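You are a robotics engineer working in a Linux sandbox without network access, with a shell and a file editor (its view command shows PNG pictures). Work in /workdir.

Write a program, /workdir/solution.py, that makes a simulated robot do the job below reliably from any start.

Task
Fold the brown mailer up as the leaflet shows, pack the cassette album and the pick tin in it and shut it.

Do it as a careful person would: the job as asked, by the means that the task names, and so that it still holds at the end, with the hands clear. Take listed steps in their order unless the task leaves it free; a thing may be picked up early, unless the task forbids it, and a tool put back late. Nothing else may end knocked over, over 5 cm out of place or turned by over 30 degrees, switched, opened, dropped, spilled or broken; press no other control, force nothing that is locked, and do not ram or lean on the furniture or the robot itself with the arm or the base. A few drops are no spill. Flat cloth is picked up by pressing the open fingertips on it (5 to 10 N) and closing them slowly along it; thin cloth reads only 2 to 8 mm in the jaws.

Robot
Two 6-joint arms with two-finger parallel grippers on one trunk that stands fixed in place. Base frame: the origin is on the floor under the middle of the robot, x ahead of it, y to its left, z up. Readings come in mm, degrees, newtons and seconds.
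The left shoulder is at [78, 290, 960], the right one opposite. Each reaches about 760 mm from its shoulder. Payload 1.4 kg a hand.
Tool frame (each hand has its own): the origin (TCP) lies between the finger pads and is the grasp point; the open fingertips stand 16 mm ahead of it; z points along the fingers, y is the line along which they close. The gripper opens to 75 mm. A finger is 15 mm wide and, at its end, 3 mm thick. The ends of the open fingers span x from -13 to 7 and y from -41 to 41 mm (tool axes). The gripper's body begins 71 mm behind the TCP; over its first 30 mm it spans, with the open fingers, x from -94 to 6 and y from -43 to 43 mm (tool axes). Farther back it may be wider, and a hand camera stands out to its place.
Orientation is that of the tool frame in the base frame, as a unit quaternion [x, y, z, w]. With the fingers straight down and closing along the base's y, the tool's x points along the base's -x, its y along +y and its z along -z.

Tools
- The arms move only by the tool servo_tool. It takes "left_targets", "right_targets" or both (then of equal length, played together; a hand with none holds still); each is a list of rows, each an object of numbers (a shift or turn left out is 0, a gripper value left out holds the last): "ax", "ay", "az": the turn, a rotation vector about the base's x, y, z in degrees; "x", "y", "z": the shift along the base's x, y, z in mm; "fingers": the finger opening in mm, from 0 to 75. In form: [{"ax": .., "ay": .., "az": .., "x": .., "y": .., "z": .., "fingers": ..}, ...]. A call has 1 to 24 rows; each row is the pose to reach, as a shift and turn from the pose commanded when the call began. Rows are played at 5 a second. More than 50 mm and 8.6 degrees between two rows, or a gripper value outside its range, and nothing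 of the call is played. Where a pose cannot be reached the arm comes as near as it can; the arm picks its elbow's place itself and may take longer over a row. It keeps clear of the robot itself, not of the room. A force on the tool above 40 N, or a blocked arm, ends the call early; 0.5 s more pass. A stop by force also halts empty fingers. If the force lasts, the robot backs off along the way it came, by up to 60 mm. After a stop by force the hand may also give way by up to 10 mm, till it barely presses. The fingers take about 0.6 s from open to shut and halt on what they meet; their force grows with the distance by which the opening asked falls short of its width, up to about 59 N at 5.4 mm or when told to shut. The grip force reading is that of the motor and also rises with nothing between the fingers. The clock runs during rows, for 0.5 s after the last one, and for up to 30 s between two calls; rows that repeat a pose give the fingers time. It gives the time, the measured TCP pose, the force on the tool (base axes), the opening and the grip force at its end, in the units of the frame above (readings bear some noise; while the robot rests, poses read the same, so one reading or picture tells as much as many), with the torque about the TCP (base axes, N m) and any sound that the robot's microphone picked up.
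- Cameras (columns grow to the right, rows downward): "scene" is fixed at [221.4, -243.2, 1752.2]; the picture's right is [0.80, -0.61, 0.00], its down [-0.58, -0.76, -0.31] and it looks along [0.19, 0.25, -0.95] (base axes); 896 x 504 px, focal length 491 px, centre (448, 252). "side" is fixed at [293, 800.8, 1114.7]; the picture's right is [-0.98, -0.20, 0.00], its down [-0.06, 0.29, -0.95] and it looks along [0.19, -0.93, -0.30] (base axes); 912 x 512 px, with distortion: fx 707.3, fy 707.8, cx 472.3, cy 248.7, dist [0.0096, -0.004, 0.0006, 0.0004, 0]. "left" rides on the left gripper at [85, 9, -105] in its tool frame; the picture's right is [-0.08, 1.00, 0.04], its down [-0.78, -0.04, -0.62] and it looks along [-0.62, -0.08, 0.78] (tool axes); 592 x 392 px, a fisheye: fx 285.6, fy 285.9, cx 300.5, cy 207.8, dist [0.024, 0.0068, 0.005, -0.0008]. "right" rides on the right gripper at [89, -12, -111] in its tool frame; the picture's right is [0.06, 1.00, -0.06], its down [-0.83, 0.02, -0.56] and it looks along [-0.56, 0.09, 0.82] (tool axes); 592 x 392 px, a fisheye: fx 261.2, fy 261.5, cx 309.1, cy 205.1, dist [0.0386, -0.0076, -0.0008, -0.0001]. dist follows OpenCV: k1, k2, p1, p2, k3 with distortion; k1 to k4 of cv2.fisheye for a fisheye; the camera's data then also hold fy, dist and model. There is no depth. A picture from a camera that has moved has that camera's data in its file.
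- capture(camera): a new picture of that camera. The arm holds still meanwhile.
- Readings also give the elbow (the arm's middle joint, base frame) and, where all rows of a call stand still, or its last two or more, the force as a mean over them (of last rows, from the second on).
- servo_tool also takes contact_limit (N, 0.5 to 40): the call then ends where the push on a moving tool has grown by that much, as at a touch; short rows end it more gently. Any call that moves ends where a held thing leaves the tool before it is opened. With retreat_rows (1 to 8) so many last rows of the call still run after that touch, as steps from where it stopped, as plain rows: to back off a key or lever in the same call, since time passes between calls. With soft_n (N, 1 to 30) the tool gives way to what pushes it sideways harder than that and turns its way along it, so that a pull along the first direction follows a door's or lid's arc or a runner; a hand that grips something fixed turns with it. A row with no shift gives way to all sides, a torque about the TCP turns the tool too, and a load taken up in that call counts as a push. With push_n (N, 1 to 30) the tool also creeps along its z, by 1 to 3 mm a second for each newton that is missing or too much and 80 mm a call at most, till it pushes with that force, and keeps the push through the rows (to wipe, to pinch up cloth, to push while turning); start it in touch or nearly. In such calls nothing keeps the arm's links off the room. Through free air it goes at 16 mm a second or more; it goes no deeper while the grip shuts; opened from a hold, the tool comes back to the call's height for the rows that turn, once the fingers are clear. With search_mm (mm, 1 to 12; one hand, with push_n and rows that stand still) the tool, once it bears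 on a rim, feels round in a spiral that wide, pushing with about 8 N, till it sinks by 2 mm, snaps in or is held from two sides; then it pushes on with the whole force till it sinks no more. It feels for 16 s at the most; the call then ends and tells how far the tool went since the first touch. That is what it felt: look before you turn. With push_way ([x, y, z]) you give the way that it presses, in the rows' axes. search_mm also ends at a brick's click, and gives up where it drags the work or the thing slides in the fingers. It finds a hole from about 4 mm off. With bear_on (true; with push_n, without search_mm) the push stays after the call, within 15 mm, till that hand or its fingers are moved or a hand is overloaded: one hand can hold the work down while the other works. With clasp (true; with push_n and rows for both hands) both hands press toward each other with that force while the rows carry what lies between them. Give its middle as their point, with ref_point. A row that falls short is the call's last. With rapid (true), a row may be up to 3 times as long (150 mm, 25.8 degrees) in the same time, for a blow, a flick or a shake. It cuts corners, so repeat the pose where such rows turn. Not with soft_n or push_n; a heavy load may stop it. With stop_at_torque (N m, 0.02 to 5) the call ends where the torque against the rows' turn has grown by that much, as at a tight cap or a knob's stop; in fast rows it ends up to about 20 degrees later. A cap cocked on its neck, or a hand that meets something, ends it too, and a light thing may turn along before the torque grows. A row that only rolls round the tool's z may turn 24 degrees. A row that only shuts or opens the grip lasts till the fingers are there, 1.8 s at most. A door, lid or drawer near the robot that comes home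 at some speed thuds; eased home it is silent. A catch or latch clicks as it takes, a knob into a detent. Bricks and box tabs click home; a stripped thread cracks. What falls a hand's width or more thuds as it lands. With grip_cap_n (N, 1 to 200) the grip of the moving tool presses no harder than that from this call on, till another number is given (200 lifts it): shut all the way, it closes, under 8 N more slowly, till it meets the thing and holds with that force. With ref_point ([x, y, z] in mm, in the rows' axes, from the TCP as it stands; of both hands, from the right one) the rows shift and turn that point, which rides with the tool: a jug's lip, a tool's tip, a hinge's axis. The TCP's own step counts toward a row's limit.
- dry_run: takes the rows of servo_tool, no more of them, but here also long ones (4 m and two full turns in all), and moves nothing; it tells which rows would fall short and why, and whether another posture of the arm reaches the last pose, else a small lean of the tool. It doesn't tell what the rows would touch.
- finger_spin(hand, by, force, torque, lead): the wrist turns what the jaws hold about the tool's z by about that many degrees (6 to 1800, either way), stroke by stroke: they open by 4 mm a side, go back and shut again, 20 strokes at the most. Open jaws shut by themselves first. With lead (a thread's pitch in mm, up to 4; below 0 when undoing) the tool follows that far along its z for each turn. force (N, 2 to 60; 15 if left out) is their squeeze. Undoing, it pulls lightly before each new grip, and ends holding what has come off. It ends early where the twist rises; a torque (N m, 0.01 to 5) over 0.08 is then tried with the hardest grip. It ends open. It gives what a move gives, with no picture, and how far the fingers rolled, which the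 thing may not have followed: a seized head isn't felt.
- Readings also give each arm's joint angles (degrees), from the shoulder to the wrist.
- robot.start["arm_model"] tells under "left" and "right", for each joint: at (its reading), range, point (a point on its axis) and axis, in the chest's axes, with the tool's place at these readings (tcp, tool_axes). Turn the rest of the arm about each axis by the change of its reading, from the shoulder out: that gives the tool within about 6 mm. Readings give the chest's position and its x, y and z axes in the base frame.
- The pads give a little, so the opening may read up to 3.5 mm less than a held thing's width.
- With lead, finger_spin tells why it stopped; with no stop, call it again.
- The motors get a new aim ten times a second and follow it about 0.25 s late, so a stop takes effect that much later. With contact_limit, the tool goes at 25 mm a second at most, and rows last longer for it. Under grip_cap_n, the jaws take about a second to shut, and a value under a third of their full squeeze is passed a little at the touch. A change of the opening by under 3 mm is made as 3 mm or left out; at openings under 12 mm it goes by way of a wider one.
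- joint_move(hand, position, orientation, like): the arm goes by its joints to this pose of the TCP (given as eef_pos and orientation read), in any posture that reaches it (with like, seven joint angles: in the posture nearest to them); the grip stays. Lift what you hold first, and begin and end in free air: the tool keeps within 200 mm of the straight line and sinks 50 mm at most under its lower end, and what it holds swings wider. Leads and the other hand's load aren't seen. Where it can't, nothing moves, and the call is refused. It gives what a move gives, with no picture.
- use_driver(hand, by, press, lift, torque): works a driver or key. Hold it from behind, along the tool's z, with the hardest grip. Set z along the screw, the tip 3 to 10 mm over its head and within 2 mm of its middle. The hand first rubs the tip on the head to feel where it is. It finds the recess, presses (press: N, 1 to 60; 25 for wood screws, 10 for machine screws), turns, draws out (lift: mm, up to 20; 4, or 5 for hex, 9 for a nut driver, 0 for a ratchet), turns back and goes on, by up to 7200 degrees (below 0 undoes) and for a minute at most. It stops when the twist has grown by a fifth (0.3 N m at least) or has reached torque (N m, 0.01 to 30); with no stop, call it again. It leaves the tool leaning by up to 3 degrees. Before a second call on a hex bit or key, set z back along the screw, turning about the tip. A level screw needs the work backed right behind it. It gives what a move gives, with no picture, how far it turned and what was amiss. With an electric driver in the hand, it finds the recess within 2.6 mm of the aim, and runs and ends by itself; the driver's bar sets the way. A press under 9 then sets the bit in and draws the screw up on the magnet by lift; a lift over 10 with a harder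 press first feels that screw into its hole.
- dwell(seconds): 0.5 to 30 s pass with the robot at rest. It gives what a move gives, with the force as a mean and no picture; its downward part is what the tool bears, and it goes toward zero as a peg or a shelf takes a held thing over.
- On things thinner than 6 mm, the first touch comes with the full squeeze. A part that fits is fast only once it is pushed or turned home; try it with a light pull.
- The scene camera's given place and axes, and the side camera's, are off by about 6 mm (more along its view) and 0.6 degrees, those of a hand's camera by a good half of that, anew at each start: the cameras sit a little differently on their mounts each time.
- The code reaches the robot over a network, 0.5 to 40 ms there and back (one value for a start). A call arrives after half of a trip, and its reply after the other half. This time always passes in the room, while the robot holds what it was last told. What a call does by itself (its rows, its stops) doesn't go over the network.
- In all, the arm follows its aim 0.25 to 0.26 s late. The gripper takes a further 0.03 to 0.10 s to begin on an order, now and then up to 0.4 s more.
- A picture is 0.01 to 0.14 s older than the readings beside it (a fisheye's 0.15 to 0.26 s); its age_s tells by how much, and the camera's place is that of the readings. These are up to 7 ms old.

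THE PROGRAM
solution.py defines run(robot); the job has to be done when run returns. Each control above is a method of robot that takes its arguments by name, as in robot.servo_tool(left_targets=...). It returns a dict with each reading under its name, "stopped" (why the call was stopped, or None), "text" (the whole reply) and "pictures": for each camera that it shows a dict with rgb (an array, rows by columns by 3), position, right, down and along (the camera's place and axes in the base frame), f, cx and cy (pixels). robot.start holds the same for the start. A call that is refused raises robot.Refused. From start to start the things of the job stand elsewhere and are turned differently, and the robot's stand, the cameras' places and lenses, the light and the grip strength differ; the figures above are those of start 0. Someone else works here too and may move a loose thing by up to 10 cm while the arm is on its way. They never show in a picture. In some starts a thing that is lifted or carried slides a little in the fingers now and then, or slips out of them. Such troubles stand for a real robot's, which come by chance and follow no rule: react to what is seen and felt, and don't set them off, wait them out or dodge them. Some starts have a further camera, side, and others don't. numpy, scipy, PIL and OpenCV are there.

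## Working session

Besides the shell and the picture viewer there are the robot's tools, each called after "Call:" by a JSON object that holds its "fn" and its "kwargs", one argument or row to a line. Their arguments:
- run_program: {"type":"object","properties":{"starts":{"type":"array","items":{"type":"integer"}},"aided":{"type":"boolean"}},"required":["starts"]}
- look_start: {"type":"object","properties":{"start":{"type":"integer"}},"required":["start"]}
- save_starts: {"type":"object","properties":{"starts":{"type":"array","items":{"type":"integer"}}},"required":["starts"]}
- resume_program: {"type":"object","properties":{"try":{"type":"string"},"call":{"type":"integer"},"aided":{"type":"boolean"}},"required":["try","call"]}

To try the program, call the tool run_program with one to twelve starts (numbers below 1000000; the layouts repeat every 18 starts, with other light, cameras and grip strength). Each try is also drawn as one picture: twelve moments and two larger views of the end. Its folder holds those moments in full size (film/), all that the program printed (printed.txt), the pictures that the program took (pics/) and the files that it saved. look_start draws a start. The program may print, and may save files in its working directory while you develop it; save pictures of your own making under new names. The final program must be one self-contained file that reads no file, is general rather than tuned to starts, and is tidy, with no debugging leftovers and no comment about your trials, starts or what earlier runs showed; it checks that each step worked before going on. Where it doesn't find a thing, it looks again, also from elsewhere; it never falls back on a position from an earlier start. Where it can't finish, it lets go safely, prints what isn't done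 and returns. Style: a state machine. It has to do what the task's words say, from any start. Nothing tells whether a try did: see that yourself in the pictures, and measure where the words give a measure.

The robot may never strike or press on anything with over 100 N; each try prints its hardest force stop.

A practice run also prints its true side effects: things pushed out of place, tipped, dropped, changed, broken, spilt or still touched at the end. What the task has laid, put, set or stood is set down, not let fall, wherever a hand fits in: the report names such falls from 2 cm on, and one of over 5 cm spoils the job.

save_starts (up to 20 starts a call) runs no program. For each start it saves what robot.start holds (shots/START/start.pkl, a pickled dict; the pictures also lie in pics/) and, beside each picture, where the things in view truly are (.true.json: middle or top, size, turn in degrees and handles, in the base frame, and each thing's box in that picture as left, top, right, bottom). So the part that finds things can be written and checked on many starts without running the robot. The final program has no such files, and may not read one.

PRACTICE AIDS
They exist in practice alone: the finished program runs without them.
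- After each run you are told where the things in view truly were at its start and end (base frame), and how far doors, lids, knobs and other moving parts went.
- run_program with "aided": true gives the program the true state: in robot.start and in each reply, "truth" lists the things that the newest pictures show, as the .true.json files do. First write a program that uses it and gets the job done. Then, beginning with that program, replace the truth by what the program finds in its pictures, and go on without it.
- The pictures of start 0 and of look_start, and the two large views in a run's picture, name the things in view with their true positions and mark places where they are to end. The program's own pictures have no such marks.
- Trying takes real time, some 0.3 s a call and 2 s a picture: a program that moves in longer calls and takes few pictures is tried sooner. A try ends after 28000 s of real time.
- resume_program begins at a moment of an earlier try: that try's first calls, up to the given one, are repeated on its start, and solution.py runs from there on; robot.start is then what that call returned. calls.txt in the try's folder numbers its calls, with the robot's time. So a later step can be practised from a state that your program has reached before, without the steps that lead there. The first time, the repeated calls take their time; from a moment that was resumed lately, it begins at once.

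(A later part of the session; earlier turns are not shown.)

```bash
cd /workdir && wc -l src/* && cat src/e_job.py && cat dev/build.sh && cat dev/last.sh
```

```text
  134 src/a_geometry.py
  118 src/b_model.py
  288 src/c_vision.py
  137 src/d_motion.py
  260 src/e_job.py
  937 total


# ---------------------------------------------------------------- the job

OTHER = {"left": "right", "right": "left"}
PIN_FORCE = 18


class Job:
    def __init__(self, robot):
        self.robot, self.belief = robot, Belief()
        self.arms = Arms(robot, self.belief)

    # ------------------------------------------------------------ looking

    def take(self, camera):
        picture = self.robot.capture(camera=camera)["pictures"][camera]
        return View(camera, picture, self.arms.joints(camera) if camera in HANDS else None)

    def look(self, *cameras, fingertips=False):
        """Brings the belief up to date from these cameras. Gives how many points of the mailer agree."""
        count = 0
        for camera in cameras:
            view = self.take(camera)
            if fingertips:
                self.belief.learn_fingertips(view, self.arms.readings[camera + "_finger_gap"])
            if camera in HANDS:
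                self.belief.set(view.name, np.zeros(6), PLAY)
            count += len(self.belief.refine([view], (6, 3, 2), self.belief.search(view, (8, 4, 2)))[0])
            self.belief.drop(view.name)
        return count

    def check(self, cameras, folds):
        """Looks at the mailer after a step that should have left these folds at these angles, give or take."""
        self.belief.doubt("place", [3, 3, 1.5])
        for name, (angle, spread) in folds.items():
            self.belief.set(name, angle, spread)
        self.look(*cameras)

    # ------------------------------------------------------------ small moves

    def here(self, hand):
        return Way(*self.arms.tip(hand), self.arms.opening[hand])

    def on(self, name, point, angles, axes=np.eye(3)):
        """A point of the flat blank and axes that ride on its panel, with the creases folded by these angles."""
        panels, point = cut_blank(self.belief["size"]), np.array(point, float)
        for angle in angles[::-1]:
            panel = panels[name]
            fold = turn(panel.axis * angle)
            point, axes, name = panel.pivot + fold @ (point - panel.pivot), fold @ axes, panel.parent
        return point, axes

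    def against(self, name, edge, angles, axes, opening, depth=15, force=0):
        """One finger's inner face against a panel's outer side, reaching `depth` past this point of its edge."""
        point, panel_axes = self.on(name, (*edge, 0), angles)
        normal, inward = -panel_axes[:, 2], -panel_axes @ USUAL_BLANK[name].out
        finger = np.sign(axes[:, 1] @ (normal - UP))
        if axes[:, 2] @ normal > 0:
            along = np.cross(normal, inward)
            inward = unit(axes[:, 2] - along * (axes[:, 2] @ along))
        point = point + depth * inward + 1.5 * normal
        return Way([*point[:2], max(point[2], 6)], axes, opening, finger, -force * normal)

    def leaning(self, hand, path, least=0):
        """The path, as a function of the tool's lean ahead, at the least lean that keeps it within reach."""
        leans = np.arange(least, least + 41, 4)
        margins = [min(self.arms.margin(hand, path(lean)), 5) for lean in leans]
        return path(leans[np.argmax(margins)])

    def travel(self, hand, way, height):
        """Up, across at this height at least, and down to the waypoint."""
        start = self.here(hand)
        self.arms.move({hand: [start.shifted(z=max(height - start.tip[2], 0)),
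                               way.shifted(z=max(height - way.tip[2], 0)), way]}, hold=3)
        self.arms.settle(hand)

    def parked(self, hand):
        point = np.array([280, SIDE[hand] * 420, 930])
        return Way(*self.arms.from_room(hand, point, pointing()), WIDE)

    def pin(self, hand, way, height=40):
        """Presses the card onto the table with both fingertips."""
        self.travel(hand, way.shifted(z=12), height)
        self.arms.move({hand: [way, Way(way.tip, way.axes, way.opening, force=(0, 0, -PIN_FORCE))]}, 6, hold=3)

    def unpin(self, hand, height=30):
        way = self.here(hand)
        self.arms.move({hand: [way, way.shifted(z=6), way.shifted(z=height)]}, 20)

    def hook(self, hand, hinge, out, length, axes, push=10, opening=30):
        """Sets a fingertip on the table by a flat panel's edge, presses on the edge and takes it up
        so far that it stays clear of the table."""
        hinge, out = np.array([*hinge, 0.0]), np.array([*out, 0.0])
        finger, axes = np.sign(axes[:, 1] @ out), turn(7 * np.cross(UP, out)) @ axes

        def at(radius, rise, push=0, down=0):
            return Way(hinge + radius * (out * cos(rise) + UP * sin(rise)), axes, opening, finger, -push * out - down * UP)

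        self.travel(hand, at(length + 5, 0).shifted(z=12), 60)
        self.arms.move({hand: [at(length + 5, 0), at(length + 5, 0, 0, 4), at(length, 0, push + 1, 4), at(length, 0, push)]}, 5)
        self.arms.move({hand: [at(length, rise, push * (1 - rise / 180)) for rise in (15, 30, 45, 58)]}, 8, hold=10)
        self.arms.move({hand: [at(length, 58), at(length, 58).shifted(*(30 * out + 10 * UP))]}, 15, hold=5)

    # ------------------------------------------------------------ states

    def survey(self):
        self.arms.move({hand: [self.parked(hand)] for hand in HANDS}, hold=2)
        view = self.take("scene")
        self.belief.refine([view], (5, 3, 2, 2), self.belief.search(view, (5, 3, 2), 8000))

    def calibrate(self):
        stations = (((-20, 100, 160), 5, 10, 30), ((10, 90, 90), 0, 30, 90), ((140, 75, 70), 30, 0, 0),
                    ((110, 110, 125), 10, 45, 20), ((20, 140, 110), 5, -10, 70))
        for number, (point, ahead, inward, roll) in enumerate(stations):
            paths = {hand: self.leaning(hand, lambda lean: [Way(point, pointing(lean, inward, roll), WIDE)], ahead)
                     for hand in HANDS}
            self.arms.move(paths, hold=5)
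            self.look(*HANDS, fingertips=number in (0, 2))

    def hook_wing(self):
        a, b, h = self.belief["size"]
        u = b + 1.83 * h + 9
        self.pin("left", self.leaning("left", lambda lean: [Way((u - 15, 40, CARD), pointing(lean), WIDE)], 5)[0])
        axes = self.leaning("right", lambda lean: [Way((u, a - 30, 50), pointing(lean))], 5)[0].axes
        self.hook("right", (u, a - 11), (0, 1), 0.83 * h, axes)
        self.unpin("left")
        self.check(["right"], {"right wing": (20, 15)})

    def lift_lid(self):
        a, b, h = self.belief["size"]

        def grip(wall, lean, depth=22, opening=0):
            point = (b + 1.83 * h + 5, a - 11 + 0.83 * h - depth, CARD / 2)
            return Way(*self.on("left wing", point, (wall, 0, 40), rot("x", -90) @ pointing(lean)), opening)

        self.pin("left", Way((-12, 55, CARD), pointing(0, 20, 90), 65))
        ways = self.leaning("right", lambda lean: [grip(0, lean, 22, 36).shifted(v=28), grip(0, lean, 22, 36)]
                            + [grip(wall, lean) for wall in (10, 20, 30)], -8)
        lean = atan(ways[0].axes[0, 2], -ways[0].axes[0, 0])
        self.travel("right", ways[0], 50)
        self.arms.move({"right": ways[1:2]}, 10, hold=2)
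        self.arms.grip("right", 0)
        rise = [grip(wall, lean) for wall in range(35, 86, 5)]
        rise = [way for k, way in enumerate(rise) if self.arms.margin("right", rise[:k + 1]) > 2]
        self.arms.move({"right": ways[2:] + rise}, 15, hold=12)
        self.arms.move({"right": rise[::-1] + ways[-1:]}, 15)
        self.unpin("left", 60)
        self.drag("right", ways[-1], [385, -35, 5])
        self.arms.grip("right", 30)
        self.arms.move({"right": [grip(30, lean, -20, 30)]}, 15, hold=5)
        self.check(HANDS, {"right wing": (30, 8), "back": (25, 10), "lid": (0, 3)})

    def drag(self, hand, way, place):
        self.belief.set("place", place, [6, 4, 2])
        self.arms.move({hand: [way]}, 8, hold=2)

    def fold_back(self):
        a, b, h = self.belief["size"]

        def behind(wall, clear=5):
            axes = rot("z", np.interp(wall, (30, 90, 120), (10, -6, 0))) @ pointing(0, np.interp(wall, (90, 150), (60, 40)))
            if wall >= 90:
                return Way(self.on("back", (b + h + 4, a - 29, -clear), [wall])[0], axes)
            return Way(self.on("back", (b + h + 14, a - 11, -clear), [wall])[0] + 21 * axes[:, 2], axes)

        self.pin("left", Way((12 - b, -15, CARD), pointing(50, 0, 90)))
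        under = behind(self.belief["back"] - 6)
        under.tip[2] = max(under.tip[2], 8)
        self.travel("right", under.shifted(v=70), 30)
        self.arms.move({"right": [under]}, 12, hold=2)
        self.arms.move({"right": [behind(wall) for wall in range(40, 91, 10)]}, 15, hold=2)
        self.arms.move({"right": [behind(wall) for wall in (100, 110, 120)]}, 15, hold=2)
        self.arms.move({"right": [behind(wall) for wall in (130, 140, 148)]}, 15, hold=15)
        self.arms.move({"right": [behind(wall) for wall in range(140, 69, -10)]}, 15, hold=2)
        self.arms.move({"right": [behind(70).shifted(v=80, z=40)]}, 15, hold=10)
        self.unpin("left")
        self.check(["right", "scene"], {"back": (85, 12), "lid": (0, 6), "right wing": (30, 8), "right back ear": (0, 5)})

    def hold_base(self, hand, u=0):
        self.pin(hand, Way((u, 25, CARD), pointing(0, 30, 90)), 85)

    def hook_front(self):
        a, b, h = self.belief["size"]
        self.hold_base("left", b - 24)
        self.travel("right", Way((-b, a + 60, 110), pointing(0, 0, 90)), 110)
        self.hook("right", (-b, 55), (-1, 0), h - 1, pointing(0, 0, 90), 7)
        self.check(["right"], {"front": (20, 15)})

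    def fold_front(self):
        a, b, h = self.belief["size"]

        def before(wall):
            return self.against("front", (1 - b - h, 55), [wall], pointing(22, 10, 90), 30, force=np.interp(wall, (50, 100), (0, 3)))

        first = before(self.belief["front"])
        self.travel("right", first.shifted(u=-12), 30)
        self.arms.move({"right": [first] + [before(wall) for wall in range(40, 91, 10)]}, 10, hold=2)
        self.arms.move({"right": [before(wall) for wall in (100, 115, 130, 146)]}, 15, hold=15)
        self.arms.move({"right": [before(wall) for wall in range(130, 59, -10)] + [before(60).shifted(-10, 0, 50)]}, 15, hold=10)
        self.check(["right"], {"front": (80, 12)})

    def fold_front_ear(self, hand):
        a, b, h = self.belief["size"]
        wall = self.belief["front"]

        def at(ear):
            axes = rot("z", np.interp(ear, (20, 90), (60, 15))) @ pointing(0, np.interp(ear, (20, 90), (30, 38)))
            return Way(self.on("left front ear", (-b - 27, a + 0.92 * b - 17, -3), (wall, ear))[0], axes, 60, 1)

        self.travel(hand, at(-15), 85)
        self.arms.move({hand: [at(ear) for ear in range(0, 91, 15)]}, 15, hold=2)
        self.arms.move({hand: [at(ear) for ear in (105, 120, 135, 145)]}, 15, hold=15)
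        self.arms.move({hand: [at(ear) for ear in range(120, 44, -15)] + [at(45).shifted(z=55)]}, 15, hold=6)
        self.check([hand], {hand + " front ear": (80, 15), "front": (wall, 5)})

    def fold_back_ear(self, hand):
        a, b, h = self.belief["size"]
        wall = self.belief["back"]

        def at(ear):
            swing, lean = (np.interp(ear, (10, 50, 90, 130), keys) for keys in ((0, 5, 30, 60), (35, 50, 50, 42)))
            return Way(self.on("left back ear", (b + 24, a + 0.92 * b - 17, -6), (wall, ear))[0], rot("z", swing) @ pointing(0, lean))

        self.travel(hand, at(-15).shifted(5, 45, 25), 85)
        self.arms.move({hand: [at(-15)]}, 20)
        self.arms.move({hand: [at(ear) for ear in range(0, 91, 15)]}, 15, hold=2)
        self.arms.move({hand: [at(ear) for ear in (105, 120, 135, 145)]}, 15, hold=15)
        self.arms.move({hand: [at(ear) for ear in range(120, 44, -15)] + [at(45).shifted(-30, 50, 55)]}, 15, hold=6)
        self.check([hand], {hand + " back ear": (80, 15), "back": (wall, 5)})

    def hook_side(self, hand):
        a, b, h = self.belief["size"]
        self.hook(hand, (0, a + h + RIM), (0, 1), h + 2.5 - RIM, pointing(10))
        self.check([hand], {hand + " outer": (3, 4), hand + " rim": (8, 6), hand + " inner": (8, 6)})

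    def roll_side(self, hand):
        a, b, h = self.belief["size"]

        def at(outer, inner, opening=30):
            axes = pointing(np.interp(outer, (0, 60), (10, 20)), np.interp(outer + inner, (100, 180), (20, 12)))
            return self.against("left inner", (-6, a + 2 * h + 2.5), (outer, inner / 2, inner / 2), axes, opening)

        def astride(inner, opening=None):
            point = self.on("left inner", (-6, a + 2 * h - 13, -2), (90, inner / 2, inner / 2))[0]
            return Way(point, pointing(20, np.interp(inner, (110, 150), (-5, 0))), opening or max(a + 5 - point[1], 14), -1)

        first = at(self.belief[hand + " outer"], self.belief[hand + " rim"] + self.belief[hand + " inner"])
        self.travel(hand, first.shifted(v=10), 30)
        self.arms.move({hand: [first, at(8, 30), at(10, 45), at(15, 60), at(30, 70)]}, 10, hold=2)
        self.arms.move({hand: [at(45, 70), at(60, 70), at(75, 70), at(90, 70)]}, 10, hold=2)
        self.arms.move({hand: [at(90, 85), at(90, 85, NARROW), astride(85, NARROW)]}, 10, hold=2)
        self.arms.move({hand: [astride(85), astride(110)]}, 10, hold=2)
        self.arms.move({hand: [astride(inner) for inner in (125, 140, 155)]}, 6, hold=2)
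        self.arms.move({hand: [astride(inner) for inner in (168, 180)]}, 6, hold=2)
        self.arms.grip(hand, 5)
        self.arms.move({hand: [self.here(hand)]})
        self.arms.grip(hand, 30)
        self.arms.move({hand: [self.here(hand).shifted(-20, 0, 70)]}, 20, hold=5)
        self.check([hand], {hand + " outer": (88, 4), hand + " rim": (88, 6), hand + " inner": (88, 6)})
#!/bin/bash
# usage: build.sh 'python statements on j' [run call]   |   build.sh final
cd /workdir
cat src/[a-z]_*.py > solution.py
[ "$1" = final ] && exit
python3 - "$@" >> solution.py <<'P'
import sys,glob,base64,zlib
print(open('dev/harness.py').read())
print('def experiment(j):\n    '+sys.argv[1].replace('\n','\n    '))
if len(sys.argv)>2:
    d=glob.glob(f'runs/{sys.argv[2]}*')[0]; n=int(sys.argv[3])
    print('RESUME=',(n,base64.b64encode(zlib.compress(open(f'{d}/cp{n:03d}.pkl','rb').read()))))
else: print('RESUME=None')
P
python3 -m py_compile solution.py
#!/bin/bash
cd /workdir; d=$(ls -d runs/* | tail -1); echo $d; cut -c1-${1:-200} $d/log.txt; ls $d/pics 2>/dev/null | grep png | sed 's/.png//' | tr '\n' ' '
```

```bash
cd /workdir && cat src/a_geometry.py src/b_model.py src/d_motion.py
```

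```text
import cv2
import numpy as np
from scipy.spatial.transform import Rotation

HANDS = ("left", "right")
SIDE = {"left": 1, "right": -1}
HAND = {1: "left", -1: "right"}
UP = np.array([0.0, 0.0, 1.0])


class Failed(Exception):
    """A step did not have the effect that it should have."""


# ---------------------------------------------------------------- geometry

def sin(degrees):
    return np.sin(np.radians(degrees))


def cos(degrees):
    return np.cos(np.radians(degrees))


def atan(y, x):
    return np.degrees(np.arctan2(y, x))


def unit(v):
    v = np.asarray(v, float)
    return v / (np.linalg.norm(v, axis=-1, keepdims=True) + 1e-12)


def rot(axis, degrees):
    c, s = cos(degrees), sin(degrees)
    if axis == "x":
        return np.array([[1, 0, 0], [0, c, -s], [0, s, c]])
    if axis == "y":
        return np.array([[c, 0, s], [0, 1, 0], [-s, 0, c]])
    return np.array([[c, -s, 0], [s, c, 0], [0, 0, 1]])


def turn(vector):
    """The matrix of a rotation vector in degrees."""
    return Rotation.from_rotvec(np.radians(vector)).as_matrix()


def turn_vector(matrix):
    return np.degrees(Rotation.from_matrix(matrix).as_rotvec())


def frame(z, x):
    """Axes with the given z, and an x as near as can be to the given one."""
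    z = unit(z)
    x = unit(np.asarray(x, float) - z * np.dot(x, z))
    return np.column_stack([x, np.cross(z, x), z])


# ---------------------------------------------------------------- the arms

JOINT_RANGE = np.array([[-148, 173], [-88, 118], [2, 175], [-88, 88], [2, 178], [-118, 118]])
STIFFNESS = np.array([330, 350, 330, 17, 16, 10.0])             # N m per radian
FRICTION_LAG = np.array([0.15, 0.27, 0.27, 0.42, 0.45, 0.45])   # degrees
WORK_MIDDLE = np.array([380.0, 0, 780])
WRIST_TO_TCP = np.array([44, 0, 166.9])
UPPER_ARM, FOREARM, WRIST_LINK, ELBOW_BEND = 264.0, 252.24, 73.9, 13.76


def forward(side, q):
    """TCP, tool axes, and each joint's point and axis."""
    point, axes = np.array([60.0, side * 300, 960]), np.eye(3)
    chain = (("z", -side, 0, (20, 0, 0)), ("y", 1, 0, (0, 0, UPPER_ARM)), ("y", 1, 0, (-60, 0, 245)),
             ("y", 1, 0, (0, 0, WRIST_LINK)), ("x", -side, 90, (0, 0, 0)), ("z", -side, 0, WRIST_TO_TCP))
    points, spins = [], []
    for angle, (axis, sign, zero, link) in zip(q, chain):
        points.append(point)
        spins.append(sign * axes[:, "xyz".index(axis)])
        axes = axes @ rot(axis, sign * (angle - zero))
        point = point + axes @ link
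    return point, axes, np.array(points), np.array(spins)


def inverse(side, tcp, axes):
    """Joint angles for a tool pose, and how far the nearest limit is."""
    wrist = tcp - axes @ WRIST_TO_TCP - [60, side * 300, 960]
    yaw = atan(wrist[1], wrist[0])
    rest = rot("z", -yaw) @ axes
    pitch = atan(rest[0, 2], rest[2, 2]) % 360
    rest = rot("y", -pitch) @ rest
    swing = atan(-rest[1, 2], rest[2, 2])
    rest = rot("x", -swing) @ rest
    out = np.hypot(wrist[0], wrist[1]) - 20 - WRIST_LINK * sin(pitch)
    up = wrist[2] - WRIST_LINK * cos(pitch)
    span = np.hypot(out, up)
    elbow = np.degrees(np.arccos(np.clip(
        (span ** 2 - UPPER_ARM ** 2 - FOREARM ** 2) / (2 * UPPER_ARM * FOREARM), -1, 1)))
    shoulder = atan(out, up) - atan(FOREARM * sin(elbow), UPPER_ARM + FOREARM * cos(elbow))
    q = np.array([-side * yaw, shoulder, elbow + ELBOW_BEND, pitch - shoulder - elbow - ELBOW_BEND,
                  90 - side * swing, -side * atan(rest[1, 0], rest[0, 0])])
    return q, min(np.min(q - JOINT_RANGE[:, 0]), np.min(JOINT_RANGE[:, 1] - q), UPPER_ARM + FOREARM - span)


def levers(side, q, at):
    """How a point of the tool moves with each joint, in metres per radian."""
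    tcp, axes, points, spins = forward(side, q)
    return np.cross(spins, tcp + axes @ at - points) / 1000


def beam_clearance(side, q):
    """How far camera, hand and wrist are from the beam that carries the arms."""
    tcp, axes, points, _ = forward(side, q)
    balls = np.array([tcp + axes @ [95, 0, -123], tcp + axes @ [-64, 0, -39], points[3], points[4]])
    beyond = np.maximum([balls[:, 0] - 135, np.abs(balls[:, 2] - 823) - 24], 0)
    return np.min(np.hypot(*beyond) - [42, 104, 82, 62])


def joint_error(hand, q, values):
    """By how much the joints differ from their readings: an offset, and sag under the arm's weight."""
    error = values[hand + " joints"]
    return error[:6] - 5 * error[6:12] * levers(SIDE[hand], q, (0, 0, -100))[:, 2]


def true_pose(hand, readings, values):
    """Where the tool truly is at these joint readings."""
    shift, lean = values[hand + " joints"][12:15], turn(values[hand + " joints"][15:])
    tcp, axes = forward(SIDE[hand], readings + joint_error(hand, readings, values))[:2]
    return WORK_MIDDLE + shift + lean @ (tcp - WORK_MIDDLE), lean @ axes


def readings_for(hand, tcp, axes, values):
    """The joint readings at which the tool truly has this pose, and how far the nearest limit is."""
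    shift, lean = values[hand + " joints"][12:15], turn(values[hand + " joints"][15:])
    q, margin = inverse(SIDE[hand], WORK_MIDDLE + (tcp - WORK_MIDDLE - shift) @ lean, lean.T @ axes)
    return q - joint_error(hand, q, values), min(margin, beam_clearance(SIDE[hand], q) / 2)


# ---------------------------------------------------------------- the mailer
# Its own axes: u from the front wall toward the lid, v to the left, z up from the table.

CARD = 3.0
RIM = 6.6
CUT, CREASE, SLOT = range(3)


class Panel:
    """A panel of the flat blank. Its outline begins and ends on its crease."""

    def __init__(self, parent, outline, bare=()):
        self.parent = parent
        self.outline = np.array(outline, float)
        self.bare = bare
        along = unit(self.outline[-1] - self.outline[0])
        away = self.outline.mean(0) - self.outline[0]
        self.out = np.append(unit(away - along * (away @ along)), 0)
        self.axis = np.cross(self.out, UP)
        self.pivot = np.append((self.outline[0] + self.outline[-1]) / 2, CARD / 2)


def cut_blank(size):
    """The panels of a blank with this half length, half width and wall height."""
    a, b, h = size
    ear, top, wing = a - 3.3, b + h - 1, a - 11
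    ear_end, lid_end, rim, end = ear + 0.92 * b, top + 2 * b - 5, a + h + RIM, a + 2 * h + 2.5
    flap = 0.83 * h
    tuck = [(lid_end, wing - 2), (lid_end + 0.6 * flap, wing - 2), (lid_end + 0.88 * flap, wing - 7.5),
            (lid_end + flap, wing - 20)]
    panels = {
        "base": Panel(None, [(-b, a), (b, a), (b, -a), (-b, -a)], (0, 1, 2)),
        "front": Panel("base", [(-b, ear), (-top, ear), (-top, 12), (-top, -12), (-top, -ear), (-b, -ear)], (0, 2, 4)),
        "back": Panel("base", [(b, ear), (top, ear), (top, -ear), (b, -ear)], (0, 1, 2)),
        "lid": Panel("back", [(top, wing), (lid_end, wing), (lid_end, -wing), (top, -wing)], (0, 1, 2)),
        "tuck": Panel("lid", tuck + [(u, -v) for u, v in tuck[::-1]]),
    }
    ear_shape = np.array([(b + 3, ear), (b + 3, ear_end - 4), (b + 7, ear_end), (b + 0.68 * h, ear_end),
                          (top - 3.5, ear + 0.55 * b), (top - 2, ear)])
    wing_shape = np.array([(top + 3, wing), (top + 0.1 * h, wing + 0.26 * flap), (top + 0.25 * h, wing + 0.54 * flap),
                           (top + 0.49 * h, wing + 0.79 * flap), (top + 0.83 * h, wing + flap),
                           (lid_end - 0.45 * h, wing + flap), (lid_end - 0.14 * h, wing)])
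    outer_shape = np.array([(-b - 1.5, a), (-b - 1.5, a + h), (b + 1.5, a + h), (b + 1.5, a)])
    rim_shape = np.array([(2.5 - b, a + h), (2.5 - b, rim), (b - 2.5, rim), (b - 2.5, a + h)])
    inner_shape = np.array([(2.5 - b, rim), (5 - b, end), (12 - 0.52 * b, end), (0.52 * b - 12, end),
                            (b - 5, end), (b - 2.5, rim)])
    for hand, s in SIDE.items():
        panels[hand + " front ear"] = Panel("front", ear_shape * [-1, s])
        panels[hand + " back ear"] = Panel("back", ear_shape * [1, s])
        panels[hand + " wing"] = Panel("lid", wing_shape * [1, s])
        panels[hand + " outer"] = Panel("base", outer_shape * [1, s], (1,))
        panels[hand + " rim"] = Panel(hand + " outer", rim_shape * [1, s], (0, 1, 2))
        panels[hand + " inner"] = Panel(hand + " rim", inner_shape * [1, s], (1, 3))
    return panels


USUAL_SIZE = np.array([96.0, 59.0, 57.5])
USUAL_BLANK = cut_blank(USUAL_SIZE)
FOLDS = list(USUAL_BLANK)[1:]


def place_panels(values):
    """The panels, and for each the turn and shift that take it from the flat blank into the room."""
    panels = cut_blank(values["size"])
    places = {"base": (rot("z", values["place"][2]), np.append(values["place"][:2], values["table"]))}
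    for name in FOLDS:
        panel = panels[name]
        axes, origin = places[panel.parent]
        folded = axes @ turn(panel.axis * values[name])
        places[name] = (folded, origin + (axes - folded) @ panel.pivot)
    return panels, places


def mailer_lines(values):
    """Points along cuts, creases and slots: place, outward way, face normal, kind and panel."""
    panels, places = place_panels(values)
    a, b, _ = values["size"]
    points, outward, normals, kinds, owners = [], [], [], [], []
    for number, (name, panel) in enumerate(panels.items()):
        corners, usual = panel.outline, USUAL_BLANK[name].outline
        lines = [(corners[i], corners[i + 1], CUT, np.hypot(*(usual[i] - usual[i + 1])) // 7)
                 for i in range(len(corners) - 1) if i not in panel.bare]
        if panel.parent:
            lines.append((corners[-1], corners[0], CREASE, np.hypot(*(usual[0] - usual[-1])) // 10))
        else:
            lines += [(np.array([u - 9, v]), np.array([u + 9, v]), SLOT, 4)
                      for u in (-0.52 * b, 0.52 * b) for v in (RIM - a, a - RIM)]
        axes, origin = places[name]
        for start, end, kind, count in lines:
            count = int(count)
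            way = end - start
            out = np.array([way[1], -way[0]]) / np.hypot(*way)
            out *= np.sign(out @ (start - corners.mean(0)))
            flat = start + np.outer((np.arange(count) + 0.5) / max(count, 1), way)
            points.append(origin + flat @ axes[:, :2].T + axes[:, 2] * CARD / 2)
            outward += [axes[:, :2] @ out] * count
            normals += [axes[:, 2]] * count
            kinds += [kind] * count
            owners += [number] * count
    return np.vstack(points), np.array(outward), np.array(normals), np.array(kinds), np.array(owners)


def hidden_by_mailer(values, eye, points):
    """Which points have a panel between them and the eye."""
    panels, places = place_panels(values)
    hidden = np.zeros(len(points), bool)
    for name, panel in panels.items():
        axes, origin = places[name]
        start, way = (points - origin) @ axes, unit(eye - points) @ axes
        depth = CARD / 2 - start[:, 2]
        distance = depth / (way[:, 2] + 1e-9)
        hit = (start + way * distance[:, None])[:, None, :2] - panel.outline
        sides = unit(np.roll(panel.outline, -1, 0) - panel.outline)
        inside = hit[..., 0] * sides[:, 1] - hit[..., 1] * sides[:, 0]
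        hidden |= (distance > 0) & (np.abs(depth) > 1) & ((inside.min(1) > -1) | (inside.max(1) < 1))
    return hidden


# ---------------------------------------------------------------- moving

TIP = np.array([2.0, 0, 15.5])      # between the fingertips, in the tool's axes
NARROW, WIDE = 3, 75                # finger openings


def pointing(ahead=0, inward=0, roll=0):
    """Axes of the left tool. It points down, leaning ahead (u) and inward (-v) by these angles. At roll 0 the
    fingers close along v with the camera in front; at roll 90 they close along u with the camera outside."""
    return rot("y", -ahead) @ rot("x", -inward) @ rot("z", -roll) @ np.diag([-1.0, 1, -1])


class Way:
    """A waypoint in the mailer's axes, written for the left hand; the right hand takes its mirror image.
    `finger` (-1, 1) puts that fingertip, not the middle, at the point; `force` is what the hand presses with."""

    def __init__(self, point, axes, opening=NARROW, finger=0, force=(0, 0, 0)):
        self.axes, self.opening, self.force = axes, opening, np.array(force, float)
        self.contact = TIP + [0, finger * opening / 2, 0]
        self.tip = np.array(point, float) + axes @ (TIP - self.contact)

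    def shifted(self, u=0, v=0, z=0):
        return Way(self.tip + [u, v, z], self.axes, self.opening)


def mirror(hand):
    return np.diag([1.0, SIDE[hand], 1])


class Arms:
    """Plays waypoints on the arms, making up for their errors, their softness and their friction."""

    def __init__(self, robot, belief):
        self.robot, self.belief, self.readings = robot, belief, robot.start
        self.sent, self.aim, self.bend, self.lead, self.opening = {}, {}, {}, {}, {}
        for hand in HANDS:
            self.start_afresh(hand)

    def start_afresh(self, hand):
        self.sent[hand] = self.aim[hand] = self.joints(hand)
        self.bend[hand] = self.lead[hand] = np.zeros(6)
        self.opening[hand] = float(np.clip(self.readings[hand + "_finger_gap"], 0, WIDE))

    def joints(self, hand):
        axes = Rotation.from_quat(self.readings[hand + "_orientation"]).as_matrix()
        return inverse(SIDE[hand], np.array(self.readings[hand + "_eef_pos"]), axes)[0]

    def mailer_axes(self, hand):
        x, y, yaw = self.belief["place"]
        return np.array([x, y, self.belief["table"]]), rot("z", yaw) @ mirror(hand)

    def from_room(self, hand, point, axes):
        origin, mailer = self.mailer_axes(hand)
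        return (point - origin) @ mailer, mailer.T @ axes @ mirror(hand)

    def tip(self, hand):
        """Where the fingertips and the tool's axes are, in the mailer's axes."""
        tcp, axes = true_pose(hand, self.joints(hand), self.belief.values)
        return self.from_room(hand, tcp + axes @ TIP, axes)

    def force(self, hand):
        force = self.readings.get(hand + "_mean force", self.readings[hand + "_wrist_force"])
        return np.array(force) @ self.mailer_axes(hand)[1]

    def solve(self, hand, way):
        origin, mailer = self.mailer_axes(hand)
        tcp = origin + mailer @ (way.tip - way.axes @ TIP)
        return readings_for(hand, tcp, mailer @ way.axes @ mirror(hand), self.belief.values)

    def margin(self, hand, ways):
        return min(self.solve(hand, way)[1] for way in ways)

    def stretch(self, hand, way):
        """The straight stretch from the present aim to a waypoint: its length, its turn, and a function along it."""
        side, first, last = SIDE[hand], self.aim[hand], self.solve(hand, way)[0]
        torques = levers(side, last, mirror(hand) @ way.contact) @ self.mailer_axes(hand)[1] @ way.force
        bends = self.bend[hand], np.degrees(torques / STIFFNESS)
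        openings = self.opening[hand], way.opening
        poses = [forward(side, first + share * (last - first))[:2] for share in np.linspace(0, 1, 5)]
        swing = 4 * max(np.linalg.norm(turn_vector(a[1].T @ b[1])) for a, b in zip(poses, poses[1:]))

        def advance(share):
            axes = forward(side, first + share * (last - first))[1]
            q = inverse(side, poses[0][0] + share * (poses[-1][0] - poses[0][0]), axes)[0]
            self.lead[hand] = np.clip(self.lead[hand] + 2 * (q - self.aim[hand]), -FRICTION_LAG, FRICTION_LAG)
            self.aim[hand], self.bend[hand] = q, bends[0] + share * (bends[1] - bends[0])
            self.opening[hand] = openings[0] + share * (openings[1] - openings[0])
            return q + self.lead[hand] + self.bend[hand], self.opening[hand]

        length = max(np.linalg.norm(poses[-1][0] - poses[0][0]), 3 * np.abs(bends[1] - bends[0]).max(),
                     abs(openings[1] - openings[0]) / 2)
        return length, swing + np.linalg.norm(bends[1] - bends[0]), advance

    def move(self, paths, step=35, hold=0):
        """Goes through each hand's waypoints, by `step` mm a row at most, then stands for `hold` rows."""
        rows = {hand: [] for hand in paths}
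        for i in range(max(map(len, paths.values()))):
            stretches = {hand: self.stretch(hand, path[min(i, len(path) - 1)]) for hand, path in paths.items()}
            count = int(max(max(length / step, swing / 6.5) for length, swing, _ in stretches.values())) + 1
            for hand, (_, _, advance) in stretches.items():
                rows[hand] += [advance((k + 1) / count) for k in range(count)]
        rows = {hand: row + row[-1:] * hold for hand, row in rows.items()}
        for first in range(0, len(next(iter(rows.values()))), 24):
            self.play({hand: row[first:first + 24] for hand, row in rows.items()})

    def settle(self, hand):
        """Takes the pose of the free, resting arm for the one that it was sent to, so that the next move makes up the rest."""
        self.aim[hand] = self.joints(hand)
        self.sent[hand] = self.aim[hand] + self.lead[hand]

    def grip(self, hand, opening):
        self.opening[hand] = opening
        self.play({hand: [(self.sent[hand], opening)] * 3})
        return self.readings[hand + "_finger_gap"]

    def play(self, rows):
        targets = {}
        for hand in rows:
            start, start_axes = forward(SIDE[hand], self.sent[hand])[:2]
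            targets[hand + "_targets"] = []
            for q, opening in rows[hand]:
                tcp, axes = forward(SIDE[hand], q)[:2]
                numbers = [*(tcp - start), *turn_vector(axes @ start_axes.T), np.clip(opening, 0, WIDE)]
                targets[hand + "_targets"].append(dict(zip(("x", "y", "z", "ax", "ay", "az", "fingers"), map(float, numbers))))
        try:
            self.readings = self.robot.servo_tool(**targets)
            trouble = self.readings["stopped"]
        except self.robot.Refused as refusal:
            trouble = str(refusal)
        for hand in rows:
            self.sent[hand] = rows[hand][-1][0]
            if trouble:
                self.start_afresh(hand)
        if trouble:
            raise Failed(f"a move was stopped: {trouble}")
```

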